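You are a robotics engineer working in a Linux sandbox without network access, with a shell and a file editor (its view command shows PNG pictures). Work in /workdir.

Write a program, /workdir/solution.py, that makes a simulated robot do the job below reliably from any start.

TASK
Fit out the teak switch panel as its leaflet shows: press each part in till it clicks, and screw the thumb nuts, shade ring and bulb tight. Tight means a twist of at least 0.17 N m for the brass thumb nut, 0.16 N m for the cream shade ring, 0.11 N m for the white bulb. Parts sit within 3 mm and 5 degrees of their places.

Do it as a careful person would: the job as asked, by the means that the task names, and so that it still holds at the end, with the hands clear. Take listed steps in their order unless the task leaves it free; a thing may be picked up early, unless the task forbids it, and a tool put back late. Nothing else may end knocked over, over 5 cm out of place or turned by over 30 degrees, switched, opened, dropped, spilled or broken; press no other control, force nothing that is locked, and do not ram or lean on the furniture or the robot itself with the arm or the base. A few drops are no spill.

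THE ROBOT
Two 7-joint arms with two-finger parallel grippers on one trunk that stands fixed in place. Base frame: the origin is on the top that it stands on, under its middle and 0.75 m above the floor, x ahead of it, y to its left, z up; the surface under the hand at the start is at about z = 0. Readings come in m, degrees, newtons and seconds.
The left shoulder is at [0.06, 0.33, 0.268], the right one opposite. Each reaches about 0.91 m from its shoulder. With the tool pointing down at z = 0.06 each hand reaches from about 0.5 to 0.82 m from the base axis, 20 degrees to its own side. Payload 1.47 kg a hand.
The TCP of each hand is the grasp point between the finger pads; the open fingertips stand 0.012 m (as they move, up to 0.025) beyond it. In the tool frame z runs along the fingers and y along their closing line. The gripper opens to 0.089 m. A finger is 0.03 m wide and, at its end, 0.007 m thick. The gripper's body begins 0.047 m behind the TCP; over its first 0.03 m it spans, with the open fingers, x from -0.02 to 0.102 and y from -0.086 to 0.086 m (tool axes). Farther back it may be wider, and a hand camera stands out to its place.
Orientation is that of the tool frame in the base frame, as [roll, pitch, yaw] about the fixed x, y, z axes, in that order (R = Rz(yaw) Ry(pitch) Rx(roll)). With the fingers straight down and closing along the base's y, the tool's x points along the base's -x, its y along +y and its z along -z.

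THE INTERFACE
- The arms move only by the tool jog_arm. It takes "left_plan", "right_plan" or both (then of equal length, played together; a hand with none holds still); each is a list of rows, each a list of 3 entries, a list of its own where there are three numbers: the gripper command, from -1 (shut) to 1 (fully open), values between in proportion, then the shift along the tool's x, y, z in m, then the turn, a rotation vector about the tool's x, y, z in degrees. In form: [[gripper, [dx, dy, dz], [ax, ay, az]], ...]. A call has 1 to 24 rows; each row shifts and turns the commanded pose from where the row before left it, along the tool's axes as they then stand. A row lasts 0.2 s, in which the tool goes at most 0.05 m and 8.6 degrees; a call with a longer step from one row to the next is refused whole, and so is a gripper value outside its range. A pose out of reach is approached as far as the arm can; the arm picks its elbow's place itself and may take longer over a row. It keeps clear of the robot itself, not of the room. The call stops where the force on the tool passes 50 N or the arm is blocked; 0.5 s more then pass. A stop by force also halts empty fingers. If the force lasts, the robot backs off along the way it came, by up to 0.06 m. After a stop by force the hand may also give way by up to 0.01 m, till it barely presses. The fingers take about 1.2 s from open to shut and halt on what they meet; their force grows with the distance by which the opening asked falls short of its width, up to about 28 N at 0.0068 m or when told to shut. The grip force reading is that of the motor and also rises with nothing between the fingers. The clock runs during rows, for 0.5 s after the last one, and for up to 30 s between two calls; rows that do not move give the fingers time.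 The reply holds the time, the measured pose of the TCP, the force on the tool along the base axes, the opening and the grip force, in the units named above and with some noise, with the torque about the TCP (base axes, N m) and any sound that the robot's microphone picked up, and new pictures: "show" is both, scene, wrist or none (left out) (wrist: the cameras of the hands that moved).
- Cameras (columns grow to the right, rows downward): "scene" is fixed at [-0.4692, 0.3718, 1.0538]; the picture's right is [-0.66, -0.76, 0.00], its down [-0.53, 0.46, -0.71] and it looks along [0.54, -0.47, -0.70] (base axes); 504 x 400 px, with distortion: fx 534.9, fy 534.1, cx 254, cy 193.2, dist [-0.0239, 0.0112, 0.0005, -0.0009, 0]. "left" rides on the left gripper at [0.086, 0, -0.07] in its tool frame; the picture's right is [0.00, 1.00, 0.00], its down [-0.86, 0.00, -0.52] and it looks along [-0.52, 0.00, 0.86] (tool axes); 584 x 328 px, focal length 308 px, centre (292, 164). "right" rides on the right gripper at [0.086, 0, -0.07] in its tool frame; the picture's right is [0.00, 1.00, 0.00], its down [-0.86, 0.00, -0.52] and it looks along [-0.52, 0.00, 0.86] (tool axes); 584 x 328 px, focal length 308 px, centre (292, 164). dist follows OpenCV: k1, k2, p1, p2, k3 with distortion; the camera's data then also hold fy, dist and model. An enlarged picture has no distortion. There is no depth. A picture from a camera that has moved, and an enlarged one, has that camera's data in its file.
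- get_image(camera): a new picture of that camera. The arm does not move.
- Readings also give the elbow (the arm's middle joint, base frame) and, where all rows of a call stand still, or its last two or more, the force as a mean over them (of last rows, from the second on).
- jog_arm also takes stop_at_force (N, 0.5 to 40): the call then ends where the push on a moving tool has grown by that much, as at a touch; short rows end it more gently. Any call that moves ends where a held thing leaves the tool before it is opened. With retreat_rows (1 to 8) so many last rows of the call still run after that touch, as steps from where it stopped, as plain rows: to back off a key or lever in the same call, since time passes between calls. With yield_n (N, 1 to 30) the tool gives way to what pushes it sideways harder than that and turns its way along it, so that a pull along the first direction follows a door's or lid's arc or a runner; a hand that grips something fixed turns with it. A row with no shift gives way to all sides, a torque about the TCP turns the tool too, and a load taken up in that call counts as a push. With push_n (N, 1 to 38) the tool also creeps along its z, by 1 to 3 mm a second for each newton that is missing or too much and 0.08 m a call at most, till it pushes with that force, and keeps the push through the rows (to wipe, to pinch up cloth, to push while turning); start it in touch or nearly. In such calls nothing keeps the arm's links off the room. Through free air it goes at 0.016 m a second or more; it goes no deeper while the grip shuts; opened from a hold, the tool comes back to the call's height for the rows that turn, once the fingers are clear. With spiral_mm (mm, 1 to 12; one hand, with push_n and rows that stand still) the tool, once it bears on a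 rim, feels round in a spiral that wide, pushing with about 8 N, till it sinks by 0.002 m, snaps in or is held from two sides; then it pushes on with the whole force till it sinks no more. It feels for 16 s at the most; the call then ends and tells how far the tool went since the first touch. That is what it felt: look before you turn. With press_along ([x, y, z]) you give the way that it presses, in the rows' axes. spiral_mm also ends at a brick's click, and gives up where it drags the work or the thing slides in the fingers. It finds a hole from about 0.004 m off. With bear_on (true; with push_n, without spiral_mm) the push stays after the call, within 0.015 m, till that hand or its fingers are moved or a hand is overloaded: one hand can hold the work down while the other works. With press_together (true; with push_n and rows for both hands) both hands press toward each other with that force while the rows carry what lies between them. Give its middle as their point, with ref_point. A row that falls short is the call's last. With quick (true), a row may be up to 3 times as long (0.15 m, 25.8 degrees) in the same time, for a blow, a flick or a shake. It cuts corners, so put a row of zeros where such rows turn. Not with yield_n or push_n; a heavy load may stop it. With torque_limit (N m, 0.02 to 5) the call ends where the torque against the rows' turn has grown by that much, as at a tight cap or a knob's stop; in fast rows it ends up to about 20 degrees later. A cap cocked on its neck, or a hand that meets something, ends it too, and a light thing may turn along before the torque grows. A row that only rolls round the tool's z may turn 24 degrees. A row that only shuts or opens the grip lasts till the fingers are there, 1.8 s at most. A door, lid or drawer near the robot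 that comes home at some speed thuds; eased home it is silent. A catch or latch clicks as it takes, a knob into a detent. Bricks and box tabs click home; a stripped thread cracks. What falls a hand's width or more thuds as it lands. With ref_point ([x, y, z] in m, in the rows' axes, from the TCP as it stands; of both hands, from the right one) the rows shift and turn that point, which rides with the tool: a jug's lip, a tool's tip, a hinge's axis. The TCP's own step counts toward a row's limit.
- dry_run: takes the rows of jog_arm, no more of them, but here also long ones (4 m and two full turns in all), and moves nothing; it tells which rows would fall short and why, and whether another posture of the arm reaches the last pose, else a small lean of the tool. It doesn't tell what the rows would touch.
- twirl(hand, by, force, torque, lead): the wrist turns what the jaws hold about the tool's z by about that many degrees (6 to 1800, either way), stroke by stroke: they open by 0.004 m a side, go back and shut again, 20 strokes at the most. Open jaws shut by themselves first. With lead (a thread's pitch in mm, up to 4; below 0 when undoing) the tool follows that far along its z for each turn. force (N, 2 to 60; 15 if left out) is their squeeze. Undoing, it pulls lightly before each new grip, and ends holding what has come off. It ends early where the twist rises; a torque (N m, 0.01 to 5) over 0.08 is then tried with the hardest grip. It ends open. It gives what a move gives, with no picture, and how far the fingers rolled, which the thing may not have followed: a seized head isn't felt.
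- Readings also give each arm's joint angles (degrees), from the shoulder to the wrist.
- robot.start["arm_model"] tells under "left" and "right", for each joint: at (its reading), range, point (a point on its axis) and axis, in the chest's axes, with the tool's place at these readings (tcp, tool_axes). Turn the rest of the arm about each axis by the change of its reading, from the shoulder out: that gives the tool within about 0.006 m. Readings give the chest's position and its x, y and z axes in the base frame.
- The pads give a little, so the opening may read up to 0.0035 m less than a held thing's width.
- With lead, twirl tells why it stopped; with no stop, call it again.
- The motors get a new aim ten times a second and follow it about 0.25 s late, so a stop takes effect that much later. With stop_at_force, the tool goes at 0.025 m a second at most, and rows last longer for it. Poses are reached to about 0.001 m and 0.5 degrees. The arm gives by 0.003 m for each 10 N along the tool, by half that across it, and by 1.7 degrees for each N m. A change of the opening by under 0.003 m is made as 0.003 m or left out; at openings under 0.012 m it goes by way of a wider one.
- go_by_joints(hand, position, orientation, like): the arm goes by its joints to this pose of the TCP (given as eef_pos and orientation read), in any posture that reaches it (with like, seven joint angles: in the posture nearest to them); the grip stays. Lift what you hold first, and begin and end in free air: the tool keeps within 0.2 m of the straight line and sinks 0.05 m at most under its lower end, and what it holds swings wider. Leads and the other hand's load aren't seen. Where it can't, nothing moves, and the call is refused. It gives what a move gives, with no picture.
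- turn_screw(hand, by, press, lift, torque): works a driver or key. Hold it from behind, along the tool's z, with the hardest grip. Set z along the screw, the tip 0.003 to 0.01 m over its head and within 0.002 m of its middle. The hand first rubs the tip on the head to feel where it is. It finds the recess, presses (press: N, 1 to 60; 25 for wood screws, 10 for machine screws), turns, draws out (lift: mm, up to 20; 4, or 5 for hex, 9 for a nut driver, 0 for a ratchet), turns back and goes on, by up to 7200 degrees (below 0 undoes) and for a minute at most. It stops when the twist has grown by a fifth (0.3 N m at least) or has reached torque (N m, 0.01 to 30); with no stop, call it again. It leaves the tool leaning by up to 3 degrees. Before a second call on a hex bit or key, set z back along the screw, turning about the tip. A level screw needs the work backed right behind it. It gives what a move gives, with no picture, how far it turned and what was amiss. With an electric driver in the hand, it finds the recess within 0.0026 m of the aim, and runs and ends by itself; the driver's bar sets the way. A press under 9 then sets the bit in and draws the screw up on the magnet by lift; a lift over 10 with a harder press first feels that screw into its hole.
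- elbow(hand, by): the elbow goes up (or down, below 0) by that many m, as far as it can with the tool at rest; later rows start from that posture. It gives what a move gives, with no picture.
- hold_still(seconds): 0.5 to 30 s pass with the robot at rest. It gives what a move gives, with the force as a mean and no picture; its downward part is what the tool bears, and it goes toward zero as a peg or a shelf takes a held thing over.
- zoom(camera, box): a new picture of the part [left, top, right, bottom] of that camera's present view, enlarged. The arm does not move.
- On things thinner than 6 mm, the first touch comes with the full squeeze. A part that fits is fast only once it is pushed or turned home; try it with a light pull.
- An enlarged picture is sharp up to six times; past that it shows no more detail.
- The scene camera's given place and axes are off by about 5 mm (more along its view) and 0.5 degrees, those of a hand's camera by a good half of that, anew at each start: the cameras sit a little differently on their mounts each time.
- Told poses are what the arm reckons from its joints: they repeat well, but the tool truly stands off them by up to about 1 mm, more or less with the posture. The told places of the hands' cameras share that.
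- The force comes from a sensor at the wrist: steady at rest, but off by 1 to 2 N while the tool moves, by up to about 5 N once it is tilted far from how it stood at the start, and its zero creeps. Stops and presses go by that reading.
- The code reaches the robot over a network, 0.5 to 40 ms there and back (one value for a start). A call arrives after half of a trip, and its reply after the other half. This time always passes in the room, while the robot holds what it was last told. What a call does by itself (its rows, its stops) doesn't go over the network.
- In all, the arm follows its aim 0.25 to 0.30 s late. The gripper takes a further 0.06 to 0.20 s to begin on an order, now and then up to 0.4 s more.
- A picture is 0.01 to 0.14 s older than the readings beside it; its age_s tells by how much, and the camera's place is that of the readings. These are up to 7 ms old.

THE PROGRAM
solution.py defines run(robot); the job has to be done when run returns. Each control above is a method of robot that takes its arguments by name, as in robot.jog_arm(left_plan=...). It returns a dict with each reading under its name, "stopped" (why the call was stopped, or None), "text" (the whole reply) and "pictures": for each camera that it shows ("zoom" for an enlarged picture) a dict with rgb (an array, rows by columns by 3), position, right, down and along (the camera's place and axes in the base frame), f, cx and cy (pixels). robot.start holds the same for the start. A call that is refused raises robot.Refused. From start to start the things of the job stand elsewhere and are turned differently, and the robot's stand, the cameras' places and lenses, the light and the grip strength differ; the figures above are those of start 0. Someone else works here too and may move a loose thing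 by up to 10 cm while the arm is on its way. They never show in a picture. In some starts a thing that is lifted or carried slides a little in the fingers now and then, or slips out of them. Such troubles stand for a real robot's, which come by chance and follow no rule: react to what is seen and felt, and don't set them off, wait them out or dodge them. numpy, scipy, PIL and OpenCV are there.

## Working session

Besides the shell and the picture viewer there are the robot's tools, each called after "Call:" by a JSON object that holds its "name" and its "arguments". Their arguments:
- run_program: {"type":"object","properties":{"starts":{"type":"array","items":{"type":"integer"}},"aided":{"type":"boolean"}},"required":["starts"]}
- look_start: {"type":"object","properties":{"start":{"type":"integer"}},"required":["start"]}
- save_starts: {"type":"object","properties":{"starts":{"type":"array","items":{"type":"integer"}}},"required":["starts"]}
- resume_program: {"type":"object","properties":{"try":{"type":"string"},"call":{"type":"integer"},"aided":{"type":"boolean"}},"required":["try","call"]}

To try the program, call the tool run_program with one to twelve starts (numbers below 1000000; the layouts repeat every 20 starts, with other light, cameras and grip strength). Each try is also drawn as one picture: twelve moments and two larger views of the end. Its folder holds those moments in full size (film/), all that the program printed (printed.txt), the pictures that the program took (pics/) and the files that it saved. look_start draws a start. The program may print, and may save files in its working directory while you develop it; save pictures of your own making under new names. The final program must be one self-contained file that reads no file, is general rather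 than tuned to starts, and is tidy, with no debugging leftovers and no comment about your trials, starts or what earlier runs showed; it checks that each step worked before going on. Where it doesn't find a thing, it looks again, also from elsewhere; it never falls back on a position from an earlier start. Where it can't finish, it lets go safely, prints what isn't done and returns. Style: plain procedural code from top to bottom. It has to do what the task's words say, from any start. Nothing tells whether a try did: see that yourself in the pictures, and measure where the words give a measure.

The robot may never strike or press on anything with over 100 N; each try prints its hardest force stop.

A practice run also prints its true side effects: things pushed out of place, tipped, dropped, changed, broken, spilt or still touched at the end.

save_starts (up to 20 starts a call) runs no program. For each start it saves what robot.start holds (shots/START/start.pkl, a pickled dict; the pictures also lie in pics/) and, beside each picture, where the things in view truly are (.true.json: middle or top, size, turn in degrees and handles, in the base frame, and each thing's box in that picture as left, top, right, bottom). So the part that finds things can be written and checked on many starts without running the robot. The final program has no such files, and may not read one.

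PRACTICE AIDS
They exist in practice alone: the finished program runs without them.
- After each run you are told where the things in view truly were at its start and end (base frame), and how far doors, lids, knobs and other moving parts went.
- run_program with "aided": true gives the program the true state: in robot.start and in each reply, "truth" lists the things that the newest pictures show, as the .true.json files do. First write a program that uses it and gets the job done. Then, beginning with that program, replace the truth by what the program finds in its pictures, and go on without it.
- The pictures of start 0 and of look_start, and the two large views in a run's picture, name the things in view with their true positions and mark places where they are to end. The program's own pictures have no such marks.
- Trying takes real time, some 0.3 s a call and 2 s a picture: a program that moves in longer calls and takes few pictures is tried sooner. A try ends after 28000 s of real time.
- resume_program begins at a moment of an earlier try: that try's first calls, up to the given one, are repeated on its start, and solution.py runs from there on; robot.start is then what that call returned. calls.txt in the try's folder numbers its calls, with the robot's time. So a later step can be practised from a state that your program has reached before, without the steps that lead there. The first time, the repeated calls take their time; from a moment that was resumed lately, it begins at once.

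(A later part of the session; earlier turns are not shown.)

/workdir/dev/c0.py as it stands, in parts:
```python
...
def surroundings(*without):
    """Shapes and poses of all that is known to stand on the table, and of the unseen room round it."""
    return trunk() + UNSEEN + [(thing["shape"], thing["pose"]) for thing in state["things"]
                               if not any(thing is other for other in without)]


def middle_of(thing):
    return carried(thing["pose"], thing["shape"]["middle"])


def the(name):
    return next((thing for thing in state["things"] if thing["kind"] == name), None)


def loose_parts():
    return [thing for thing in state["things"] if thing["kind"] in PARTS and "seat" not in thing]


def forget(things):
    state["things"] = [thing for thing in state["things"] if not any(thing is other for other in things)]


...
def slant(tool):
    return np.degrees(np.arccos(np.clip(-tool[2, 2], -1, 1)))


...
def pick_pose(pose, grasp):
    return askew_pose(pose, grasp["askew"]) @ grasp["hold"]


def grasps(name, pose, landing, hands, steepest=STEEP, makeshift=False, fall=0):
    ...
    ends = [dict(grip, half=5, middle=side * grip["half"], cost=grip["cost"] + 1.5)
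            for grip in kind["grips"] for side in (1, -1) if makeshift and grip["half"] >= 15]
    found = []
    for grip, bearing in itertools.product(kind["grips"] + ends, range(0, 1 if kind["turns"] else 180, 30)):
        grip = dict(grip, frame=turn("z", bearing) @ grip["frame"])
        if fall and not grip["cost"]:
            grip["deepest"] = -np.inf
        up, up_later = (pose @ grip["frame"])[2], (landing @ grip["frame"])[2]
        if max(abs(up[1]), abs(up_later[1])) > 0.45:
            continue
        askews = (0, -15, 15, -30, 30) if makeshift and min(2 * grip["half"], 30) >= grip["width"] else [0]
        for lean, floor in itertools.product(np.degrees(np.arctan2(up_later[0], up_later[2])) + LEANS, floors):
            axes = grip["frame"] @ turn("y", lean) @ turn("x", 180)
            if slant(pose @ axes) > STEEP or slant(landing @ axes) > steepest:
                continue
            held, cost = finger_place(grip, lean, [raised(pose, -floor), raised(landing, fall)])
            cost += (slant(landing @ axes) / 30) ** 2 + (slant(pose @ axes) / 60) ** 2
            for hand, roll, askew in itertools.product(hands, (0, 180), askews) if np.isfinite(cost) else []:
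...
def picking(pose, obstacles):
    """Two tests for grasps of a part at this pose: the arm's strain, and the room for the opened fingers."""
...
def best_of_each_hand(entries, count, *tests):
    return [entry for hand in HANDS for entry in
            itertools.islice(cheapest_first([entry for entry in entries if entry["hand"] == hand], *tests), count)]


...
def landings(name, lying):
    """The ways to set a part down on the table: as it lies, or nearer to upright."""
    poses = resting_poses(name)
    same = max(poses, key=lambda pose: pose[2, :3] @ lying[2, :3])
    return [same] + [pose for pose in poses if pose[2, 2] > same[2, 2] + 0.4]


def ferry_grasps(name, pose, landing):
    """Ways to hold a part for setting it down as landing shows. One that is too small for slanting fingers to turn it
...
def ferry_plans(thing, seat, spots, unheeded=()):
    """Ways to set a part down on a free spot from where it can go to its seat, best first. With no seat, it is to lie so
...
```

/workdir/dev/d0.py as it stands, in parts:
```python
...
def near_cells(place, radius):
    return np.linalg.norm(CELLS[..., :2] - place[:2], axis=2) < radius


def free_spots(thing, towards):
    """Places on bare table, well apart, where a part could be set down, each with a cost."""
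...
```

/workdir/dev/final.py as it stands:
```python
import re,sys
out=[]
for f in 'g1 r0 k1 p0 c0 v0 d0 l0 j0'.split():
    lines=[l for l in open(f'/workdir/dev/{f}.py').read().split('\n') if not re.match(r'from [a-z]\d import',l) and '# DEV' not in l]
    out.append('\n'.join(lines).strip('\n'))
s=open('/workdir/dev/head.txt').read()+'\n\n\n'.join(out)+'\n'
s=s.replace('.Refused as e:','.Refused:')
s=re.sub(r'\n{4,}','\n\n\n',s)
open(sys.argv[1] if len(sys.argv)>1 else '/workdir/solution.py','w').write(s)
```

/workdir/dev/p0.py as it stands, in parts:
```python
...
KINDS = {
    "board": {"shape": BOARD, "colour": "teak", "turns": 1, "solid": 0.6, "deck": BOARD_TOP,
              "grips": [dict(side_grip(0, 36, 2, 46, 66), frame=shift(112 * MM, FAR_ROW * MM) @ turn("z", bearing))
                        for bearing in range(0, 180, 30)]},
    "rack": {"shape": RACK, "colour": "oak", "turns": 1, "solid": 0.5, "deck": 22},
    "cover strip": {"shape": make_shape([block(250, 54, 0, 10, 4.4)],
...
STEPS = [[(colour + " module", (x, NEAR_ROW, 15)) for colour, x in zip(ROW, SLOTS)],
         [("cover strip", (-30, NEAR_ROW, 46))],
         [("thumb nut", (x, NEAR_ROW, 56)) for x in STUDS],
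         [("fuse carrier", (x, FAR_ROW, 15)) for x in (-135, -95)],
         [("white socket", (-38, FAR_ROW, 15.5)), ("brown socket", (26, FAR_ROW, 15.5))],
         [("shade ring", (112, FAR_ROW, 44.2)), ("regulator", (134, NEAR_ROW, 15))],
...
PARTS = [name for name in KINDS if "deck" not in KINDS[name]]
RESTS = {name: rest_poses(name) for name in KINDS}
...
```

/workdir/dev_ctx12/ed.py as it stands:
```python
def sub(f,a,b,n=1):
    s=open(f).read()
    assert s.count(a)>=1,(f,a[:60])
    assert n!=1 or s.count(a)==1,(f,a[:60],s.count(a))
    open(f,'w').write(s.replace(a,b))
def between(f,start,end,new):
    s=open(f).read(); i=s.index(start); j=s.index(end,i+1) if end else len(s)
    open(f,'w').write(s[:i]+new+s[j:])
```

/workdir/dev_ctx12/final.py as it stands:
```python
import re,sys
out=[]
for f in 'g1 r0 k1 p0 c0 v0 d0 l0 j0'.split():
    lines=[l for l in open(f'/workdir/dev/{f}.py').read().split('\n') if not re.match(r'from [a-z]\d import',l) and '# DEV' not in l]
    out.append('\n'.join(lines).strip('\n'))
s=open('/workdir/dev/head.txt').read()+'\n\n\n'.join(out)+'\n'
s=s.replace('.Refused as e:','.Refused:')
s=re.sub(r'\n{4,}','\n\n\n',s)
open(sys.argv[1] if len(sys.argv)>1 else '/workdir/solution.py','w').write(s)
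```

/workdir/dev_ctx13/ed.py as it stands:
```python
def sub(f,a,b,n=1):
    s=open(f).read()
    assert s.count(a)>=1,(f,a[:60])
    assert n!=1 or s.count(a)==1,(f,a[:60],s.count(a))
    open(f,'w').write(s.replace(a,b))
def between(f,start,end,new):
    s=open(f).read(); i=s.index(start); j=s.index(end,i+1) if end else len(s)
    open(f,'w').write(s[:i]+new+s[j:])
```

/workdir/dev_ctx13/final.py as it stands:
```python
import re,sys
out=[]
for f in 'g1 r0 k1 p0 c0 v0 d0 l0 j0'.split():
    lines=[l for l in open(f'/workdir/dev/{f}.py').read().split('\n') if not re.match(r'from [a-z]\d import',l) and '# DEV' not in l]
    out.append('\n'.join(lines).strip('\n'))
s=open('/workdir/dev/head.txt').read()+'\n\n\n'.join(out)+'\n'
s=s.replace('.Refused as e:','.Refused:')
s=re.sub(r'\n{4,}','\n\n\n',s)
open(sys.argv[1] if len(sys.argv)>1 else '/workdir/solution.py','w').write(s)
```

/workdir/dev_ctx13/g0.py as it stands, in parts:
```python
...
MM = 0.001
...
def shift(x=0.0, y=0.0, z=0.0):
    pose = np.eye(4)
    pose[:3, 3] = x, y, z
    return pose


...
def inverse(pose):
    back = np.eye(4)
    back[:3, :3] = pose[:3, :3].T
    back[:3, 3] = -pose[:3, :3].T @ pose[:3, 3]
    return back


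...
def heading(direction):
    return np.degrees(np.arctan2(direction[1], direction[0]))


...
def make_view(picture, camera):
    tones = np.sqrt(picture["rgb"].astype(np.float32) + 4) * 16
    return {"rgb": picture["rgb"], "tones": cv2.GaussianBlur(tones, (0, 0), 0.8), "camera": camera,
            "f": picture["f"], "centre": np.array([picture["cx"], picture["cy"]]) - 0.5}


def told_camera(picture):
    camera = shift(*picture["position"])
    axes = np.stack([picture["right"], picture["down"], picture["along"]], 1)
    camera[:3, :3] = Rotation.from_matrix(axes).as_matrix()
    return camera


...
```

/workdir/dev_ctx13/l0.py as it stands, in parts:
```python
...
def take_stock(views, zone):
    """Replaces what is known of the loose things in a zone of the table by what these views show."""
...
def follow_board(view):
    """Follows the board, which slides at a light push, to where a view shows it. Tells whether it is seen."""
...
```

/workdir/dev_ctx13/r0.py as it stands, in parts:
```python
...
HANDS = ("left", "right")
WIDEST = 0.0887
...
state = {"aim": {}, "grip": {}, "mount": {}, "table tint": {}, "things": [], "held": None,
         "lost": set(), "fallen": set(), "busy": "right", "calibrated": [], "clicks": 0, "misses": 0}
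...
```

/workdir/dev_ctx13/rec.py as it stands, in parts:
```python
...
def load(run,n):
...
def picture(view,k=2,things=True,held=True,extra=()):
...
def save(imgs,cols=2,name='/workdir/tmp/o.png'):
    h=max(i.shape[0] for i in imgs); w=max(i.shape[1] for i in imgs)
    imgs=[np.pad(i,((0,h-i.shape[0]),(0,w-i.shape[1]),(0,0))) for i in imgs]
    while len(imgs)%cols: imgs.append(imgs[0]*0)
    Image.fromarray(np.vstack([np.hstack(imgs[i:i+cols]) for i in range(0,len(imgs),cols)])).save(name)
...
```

```bash
cd /workdir; grep -n "ASIDE\|SETBACK\|=====\|PLAN\|AWAY" runs/053_start18/log.txt | cut -c1-200 | head -24; grep "LOOK night" runs/053_start18/log.txt | head -3 | cut -c1-250; grep -h "ASIDE DONE" runs/053_start{10,2,7}/log.txt; python3 - <<'E'
import glob,os
from PIL import Image, ImageDraw
fs=sorted(glob.glob('runs/053_start18/pics/*.png'),key=lambda f:int(os.path.basename(f).split('_')[0]))[-2:]
out=Image.new('RGB',(2*584,328))
for i,f in enumerate(fs): out.paste(Image.open(f).convert('RGB'),(i*584,0))
out.save('/tmp/s18.png')
E
cat dev/t46.py | head -40
```

```text
213:===== ('white socket', (-38, 38, 15.5)) 112 67
232:PLAN white socket right seat True c1.9 w52 o68 s0/0 a0 [ 0.323 -0.628  0.015] [ 0.336 -0.216  0.015]
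254:SETBACK white socket forced
257:ASIDE white socket
268:ASIDE DONE [0.347 0.144 0.102] [0.348 0.145 0.015]
282:PLAN white socket right seat True c2.1 w46 o62 s0/0 a0 [0.348 0.145 0.015] [ 0.336 -0.216  0.015]
314:===== ('brown socket', (26, 38, 15.5)) 240 73
326:PLAN brown socket right seat True c2.7 w46 o62 s12/12 a0 [ 0.072 -0.536  0.015] [ 0.332 -0.28   0.015]
358:===== ('charger', (-38, 38, 29.5)) 281 76
381:PLAN charger right seat True c7.6 w36 o52 s40/50 a0 [ 0.154 -0.68   0.011] [ 0.336 -0.216  0.029]
403:SETBACK charger forced
406:ASIDE charger
418:ASIDE DONE [0.331 0.156 0.112] [0.348 0.145 0.03 ]
431:PLAN charger right seat False c15.9 w36 o52 s40/50 a0 [0.348 0.144 0.03 ] [ 0.246 -0.614  0.011]
435:SETBACK charger the charger isn't as it was
451:PLAN charger right seat False c16.3 w36 o52 s35/55 a0 [0.348 0.145 0.03 ] [ 0.246 -0.614  0.011]
455:SETBACK charger the charger isn't as it was
485:PLAN charger right seat False c10.1 w36 o52 s0/0 a0 [0.328 0.201 0.011] [ 0.246 -0.614  0.011]
518:PLAN charger right seat True c7.0 w36 o52 s50/40 a0 [ 0.217 -0.614  0.011] [ 0.336 -0.216  0.029]
553:===== ('night light', (26, 38, 29.5)) 568 198
672:SETBACK night light no fingertip gets to the night light
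681:SETBACK night light no fingertip gets to the night light
688:SETBACK night light no fingertip gets to the night light
695:SETBACK night light no fingertip gets to the night light
LOOK night light [ 0.478 -0.375  0.023] [('night light', 0.48, 0.0, [-1.0, 1.0, -10.0], [])]
LOOK night light [ 0.477 -0.375  0.013] [('night light', 0.61, 0.0, [5.0, 0.0, 0.0], [])]
LOOK night light [ 0.482 -0.374  0.013] [('night light', 0.61, 0.0, [-0.0, -0.0, 0.0], [])]
ASIDE DONE [0.207 0.023 0.108] [0.207 0.022 0.015]
ASIDE DONE [0.388 0.166 0.113] [0.369 0.175 0.03 ]
ASIDE DONE [ 0.303 -0.55   0.105] [ 0.303 -0.551  0.031]
ASIDE DONE [0.456 0.217 0.102] [0.456 0.217 0.015]
ASIDE DONE [ 0.275 -0.6    0.115] [ 0.252 -0.599  0.03 ]
ASIDE DONE [ 0.255 -0.602  0.103] [ 0.255 -0.602  0.031]
ASIDE DONE [0.445 0.206 0.107] [0.447 0.205 0.015]
ASIDE DONE [ 0.194 -0.663  0.113] [ 0.183 -0.644  0.03 ]
ASIDE DONE [ 0.183 -0.643  0.115] [ 0.183 -0.644  0.031]
from rec import *
import time,c0
out=[]
for run,n,name in (('047_start7',52,'brown module'),('047_start1',42,'white module')):
    v=load(run,n); state['aim']={h:v['tool'] for h in HANDS}
    state["fallen"]={name}; forget([t for t in loose_parts() if t["kind"]=="charger" and middle_of(t)[0]<0.1]); th=min((t for t in loose_parts() if t['kind']==name),key=lambda t:middle_of(t)[0]); print(name,middle_of(th),th['pose'][:3,:3].round(2).tolist())
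    out.append(picture(v,1.4))
    t0=time.time(); steps=drag_steps(th); print(len(steps),[(s[:2].round(3).tolist(),round(c,1)) for s,c in steps[:6]],round(time.time()-t0))
    p=next(fingertip_plans(th,steps),None); print(p and (p['hand'],slant(p['tool']),p['on top']),round(time.time()-t0))
    continue
    # best berth over poses
    best=[]
    for bearing,tilt,roll in itertools.product(range(0,360,15),(0,10,20,30,40,50,60,70),range(0,360,45)):
        axes=turn('z',bearing)@turn('y',tilt)@turn('z',roll)@turn('x',180)
        for tool,top,risk in fingertip_places(th,axes,np.array([1.,0,0])):
            for h in HANDS:
                b=berth(h,tool,0)
                if b>-0.002: best.append((np.isfinite(crowding(h,raised(tool,0.002),0,0,surroundings())),round(b,3),h,bearing,tilt,roll,top))
    print(len(best),[b for b in best if b[0]][:12],sorted(best)[-3:])
save(out,2)
```

View /tmp/s18.png

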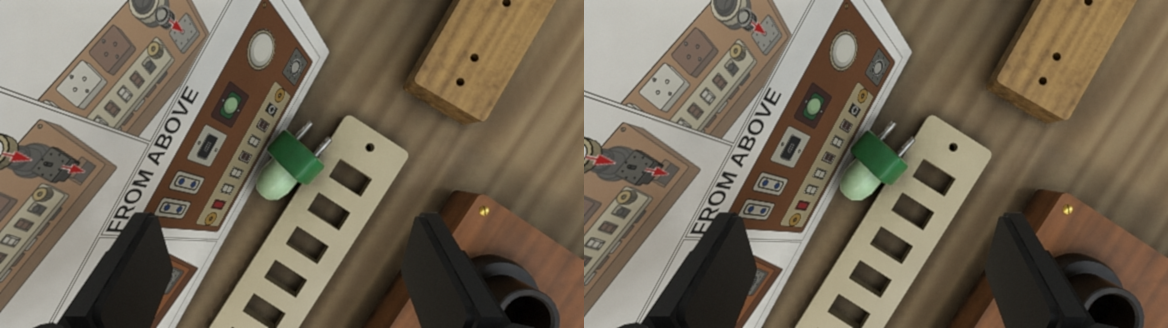

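```bash
cd /workdir/dev; cat rec.py; cat > t50.py <<'E'
from rec import *
import time,json
from PIL import Image
v=load('053_start18',60); state['aim']={h:v['tool'] for h in HANDS}
board=the('board'); print(board['pose'][:3,3],heading(board['pose'][:,0]))
forget([t for t in state['things'] if t['kind'] in PARTS or t['kind']=='cover strip'])
for step in STEPS:
    for name,place in step:
        if name!='night light':
            seat=shift(*np.array(place)*MM)
            state['things'].append({'kind':name,'shape':KINDS[name]['shape'],'pose':board['pose']@seat,'seat':seat,'fast':True,'sure':1})
state['lost']={'night light'}; state['fallen']={'night light'}; state['held']=None
out=[]
for n,hand in ((1470,'right'),(1491,'right'),(1518,'left')):
    p=json.load(open(f'../runs/052_start198/pics/{n}_zoom.json')); p['rgb']=np.asarray(Image.open(f'../runs/052_start198/pics/{n}_zoom.png').convert('RGB'))
    state['table tint'].pop(hand,None)
    v=make_view(p,hand,told_camera(p)@inverse(state['mount'][hand]),WIDEST)
    forget(loose_parts()); print(follow_board(v))
    t0=time.time(); take_stock([v],near_cells(np.array([0.297,-0.26,0]),0.07))
    for t in loose_parts(): print(n,t['kind'],round(t['sure'],2),t['tumbled'],middle_of(t),t['pose'][2,:3],round(time.time()-t0))
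    out.append(picture(v,1.1))
    th=the('night light')
    if th:
        spots=free_spots(th,middle_of(th))
        for landing in landings('night light',th['pose']):
            ch=ferry_grasps('night light',th['pose'],landing)
            picks=best_of_each_hand(ch,8,*picking(th['pose'],surroundings()))
            print(' landing',landing[2,:3].round(1),len(ch),len(picks),len(spots))
save(out,3)
E
OMP_NUM_THREADS=1 timeout 200 python3 t50.py
```

```text
import pickle,glob,sys,os
import numpy as np
from PIL import Image
np.set_printoptions(precision=3,suppress=True,linewidth=200,legacy='1.25')
import g1
import j0
from j0 import *
def verbose():
    import l0,d0,c0,r0
    for m in (j0,l0,d0,c0,r0): m.log=print
def unbrief(t):
    t=dict(t)
    t['shape']=KINDS[t['kind']]['shape'] if t['kind'] in KINDS else make_shape([t['shape']])
    t['guesses']=[t]
    return t
_c={}
def shots(run):
    if run not in _c:
        d=glob.glob(f'/workdir/runs/{run}')[0]
        _c[run]=(*pickle.load(open(d+'/shots.pkl','rb')),sorted(glob.glob(d+'/pics/*_zoom.png'),key=lambda p:int(os.path.basename(p).split('_')[0])))
    return _c[run]
def load(run,n):
    S,ex,files=shots(run); sh=S[n]
    state.update({k:v for k,v in ex.items()})
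    state['mount']=dict(sh['mount']); state['table tint']=dict(sh['tint']); state['lost']=set(sh.get('lost',[]))
    state['things']=[unbrief(t) for t in sh['things']]
    state['held']=sh['held'] and dict(sh['held'],thing=unbrief(sh['held']['thing']))
    state['busy']=sh['hand']
    pic=dict(sh,rgb=np.array(Image.open(files[n]).convert('RGB')))
    return make_view(pic,sh['hand'],sh['tool'],sh['gap'])
def draw(img,view,shape,pose,colour,k,others=()):
    p,d=seen_edges(shape,pose,view,others,spacing=3)
    for u,v in pixels_of(view,carried(pose,p)): cv2.circle(img,(int((u+.5)*k),int((v+.5)*k)),1,colour,-1)
def picture(view,k=2,things=True,held=True,extra=()):
    img=cv2.resize(view['rgb'],None,fx=k,fy=k,interpolation=cv2.INTER_CUBIC)
    hid=list(view['robot'])
    h=state['held']
    if h: hid.append((h['thing']['shape'],view['tool']@inverse(h['hold'])))
    if things:
        for t in state['things']: draw(img,view,t['shape'],t['pose'],(0,255,255) if 'seat' in t else (255,255,0),k,hid+[(o['shape'],o['pose']) for o in state['things'] if o is not t and o['kind'] in KINDS])
    if h and held: draw(img,view,h['thing']['shape'],view['tool']@inverse(h['hold']),(255,0,255),k,view['robot'])
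    for sh,po,c in extra: draw(img,view,sh,po,c,k,view['robot'])
    return img
def save(imgs,cols=2,name='/workdir/tmp/o.png'):
    h=max(i.shape[0] for i in imgs); w=max(i.shape[1] for i in imgs)
    imgs=[np.pad(i,((0,h-i.shape[0]),(0,w-i.shape[1]),(0,0))) for i in imgs]
    while len(imgs)%cols: imgs.append(imgs[0]*0)
    Image.fromarray(np.vstack([np.hstack(imgs[i:i+cols]) for i in range(0,len(imgs),cols)])).save(name)
if __name__=='__main__':
    mode,run=sys.argv[1:3]; verbose(); out=[]
    for n in map(int,sys.argv[3:]):
        v=load(run,n)
        k=v['rgb'].shape[1]/584
        if 'f' in mode:
            if state['held']: fit_held(v)
            follow_board(v)
        z=2/k if 'c' in mode else 1.1/k
        img=picture(v,z,things='r' not in mode,held='r' not in mode)
        if 'c' in mode: img=img[220:656,334:834]
        out.append(img)
    save(out,min(len(out),3 if 'c' in mode else 2))
[ 0.296 -0.252 -0.   ] -93.36788754766376
True
1470 night light 0.67 True [ 0.296 -0.249  0.063] [ 0.603  0.523 -0.603] 2
 landing [1. 0. 0.] 0 0 12
True
1491 night light 0.61 True [ 0.297 -0.252  0.064] [ 0.625  0.559 -0.545] 1
 landing [1. 0. 0.] 0 0 12
True
1518 night light 0.61 True [ 0.295 -0.26   0.063] [ 0.622  0.522 -0.584] 1
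 landing [1. 0. 0.] 0 0 12
```

```bash
cd /workdir/dev; python3 - <<'E'
from ed import *
sub('c0.py','''        if max(abs(up[1]), abs(up_later[1])) > 0.45:
''','''        if abs(up[1]) > (0.72 if kind["turns"] else 0.45) or abs(up_later[1]) > 0.45:
''')
E
sed -n '/^def finger_place/,/^def grasps/p' c0.py; grep -n "^STEEP\|^GENTLE\|^LEANS\|STEEP, GENTLE\|GENTLE, STEEP" c0.py; cat >> t50.py <<'E'
seat=board['pose']@shift(*np.array(STEPS[7][1][1])*MM)
t0=time.time(); p=next(ferry_plans(th,seat,spots),None); print(p and (p['hand'],p['cost'],p['width'],p['opening'],slant(pick_pose(th['pose'],p)),p['askew']),time.time()-t0)
for name in KINDS:
    print(name,KINDS[name]['turns'],sorted({round(abs((r@g['frame'])[2,1]),2) for r,_ in RESTS[name] for g in KINDS[name].get('grips',[])}))
E
OMP_NUM_THREADS=1 timeout 200 python3 t50.py
```

```text
def finger_place(grip, lean, poses):
    """The tool's pose in a part's frame that lays the pads best on a grip's faces, clear of the table at all poses."""
    across = np.array([np.cos(np.radians(lean)), -np.sin(np.radians(lean))])
    ahead = np.array([across[1], -across[0]])
    face = np.stack(np.meshgrid(np.linspace(-1, 1, 7) * grip["half"] + grip["middle"],
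                                np.linspace(grip["low"], grip["high"], 9)), -1).reshape(-1, 2)
    centre = face.mean(0)
    tips = centre + np.stack(np.meshgrid(np.arange(-20, 20.1, 2), np.arange(-20, 20.1, 1)), -1).reshape(-1, 2)
    for side in (-16, 16):
        if grip["cost"] or across[0] > 0.5:
            tips = tips[(tips + side * across)[:, 1] >= grip["deepest"]]
        for pose in poses:
            up = (pose @ grip["frame"])[2]
            tips = tips[(tips + side * across) @ up[[0, 2]] + up[3] / MM - abs(up[1]) * (grip["width"] / 2 + 12) >= 2.5]
    offsets = face[None] - tips[:, None]
    touched = (np.abs(offsets @ across) < 15) & (offsets @ ahead < -1) & (offsets @ ahead > -34)
    touched &= np.any(touched & (offsets @ ahead < -6), 1)[:, None]
    if not touched.any():
        return None, np.inf
    aside = np.abs(touched @ face[:, 0] / np.maximum(touched.sum(1), 1) - grip["middle"])
    cost = 0.12 / (touched.mean(1) + 0.01) + aside / 15 + np.linalg.norm(tips - 13 * ahead - centre, axis=1) / 40
    along, height = tips[cost.argmin()] * MM
    tool = shift(along, 0, height) @ turn("y", lean) @ turn("x", 180) @ shift(z=-tip_reach(grip["width"] * MM))
    return grip["frame"] @ tool, cost.min() + grip["cost"]


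def slant(tool):
    return np.degrees(np.arccos(np.clip(-tool[2, 2], -1, 1)))


def askew_pose(pose, degrees):
    """A pose turned about the upright through its own place."""
    return shift(*pose[:3, 3]) @ turn("z", degrees) @ shift(*-pose[:3, 3]) @ pose


def pick_pose(pose, grasp):
    return askew_pose(pose, grasp["askew"]) @ grasp["hold"]


def grasps(name, pose, landing, hands, steepest=STEEP, makeshift=False, fall=0):
349:LEANS = (0, -12, 12, -22, 22, -32, 32, -40, 40, -45, 45, -50, 50, -55, 55)
352:GENTLE, STEEP = 25, 56
[ 0.296 -0.252 -0.   ] -93.36788754766376
True
1470 night light 0.67 True [ 0.296 -0.249  0.063] [ 0.603  0.523 -0.603] 2
 landing [1. 0. 0.] 544 8 12
True
1491 night light 0.61 True [ 0.297 -0.252  0.064] [ 0.625  0.559 -0.545] 2
 landing [1. 0. 0.] 544 8 12
True
1518 night light 0.61 True [ 0.295 -0.26   0.063] [ 0.622  0.522 -0.584] 2
 landing [1. 0. 0.] 544 10 12
('left', 18.886176585065513, 0.026000000000000002, 0.0434, 51.54681200874336, -15) 9.541695833206177
board 1 [0.0]
rack 1 []
cover strip 2 [0.0]
red module 2 [0.0, 1.0]
white module 2 [0.0, 1.0]
brown module 2 [0.0, 1.0]
bell module 2 [0.0, 1.0]
thumb nut 0 [0.0, 0.99]
fuse carrier 2 [0.0, 1.0]
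white socket 2 [0.0, 0.97, 0.98]
brown socket 2 [0.0, 0.97, 0.98]
shade ring 0 [0.0, 0.99]
regulator 4 [0.0, 1.0]
bulb 0 [0.0, 0.97]
knob 0 [0.0, 0.99]
charger 2 [0.0, 1.0]
night light 2 [0.0, 1.0]
```

```bash
cd /workdir/dev; python3 final.py; cd ..; diff final_a.py solution.py; python3 -m pyflakes solution.py; awk 'length>130' solution.py | wc -l; grep -c "DEV\|forced\|truth" solution.py; cp solution.py final_b.py
```

```text
953c953
<         if max(abs(up[1]), abs(up_later[1])) > 0.45:
---
>         if abs(up[1]) > (0.72 if kind["turns"] else 0.45) or abs(up_later[1]) > 0.45:
1923c1923,1924
<     """Sets the held part down wherever there is room; if there is none, lowers it till it rests and lets go."""
---
>     """Sets the held part down on bare table: on one of its sides, or else just as it sits in the fingers. If there is no
>     room anywhere, lowers it till it rests and lets go."""
1925a1927,1930
>     fingers = carried(tool_pose(held["hand"]), gripper_points(held["width"] + 0.008, held["width"])[0])
>     lowest = min(carried(thing["pose"], thing["shape"]["points"])[:, 2].min(), fingers[:, 2].min() - 0.002)
>     landings = [(landing, 0) for landing in resting_poses(thing["kind"]) if slant(landing @ held["hold"]) < 62]
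>     landings.append((shift(*-middle_of(thing)[:2], -lowest) @ thing["pose"], 30))
1927,1929c1932,1933
<                   cost=cost + (slant(landing @ held["hold"]) / 30) ** 2)
<              for spot, cost in free_spots(thing, middle_of(thing)) for landing in resting_poses(thing["kind"])
<              for angle in range(0, 360, 30) if slant(landing @ held["hold"]) < 62]
---
>                   cost=cost + risk + (slant(landing @ held["hold"]) / 30) ** 2)
>              for spot, cost in free_spots(thing, middle_of(thing)) for landing, risk in landings for angle in range(0, 360, 30)]
0
0
python3.13: No module named pyflakes
```

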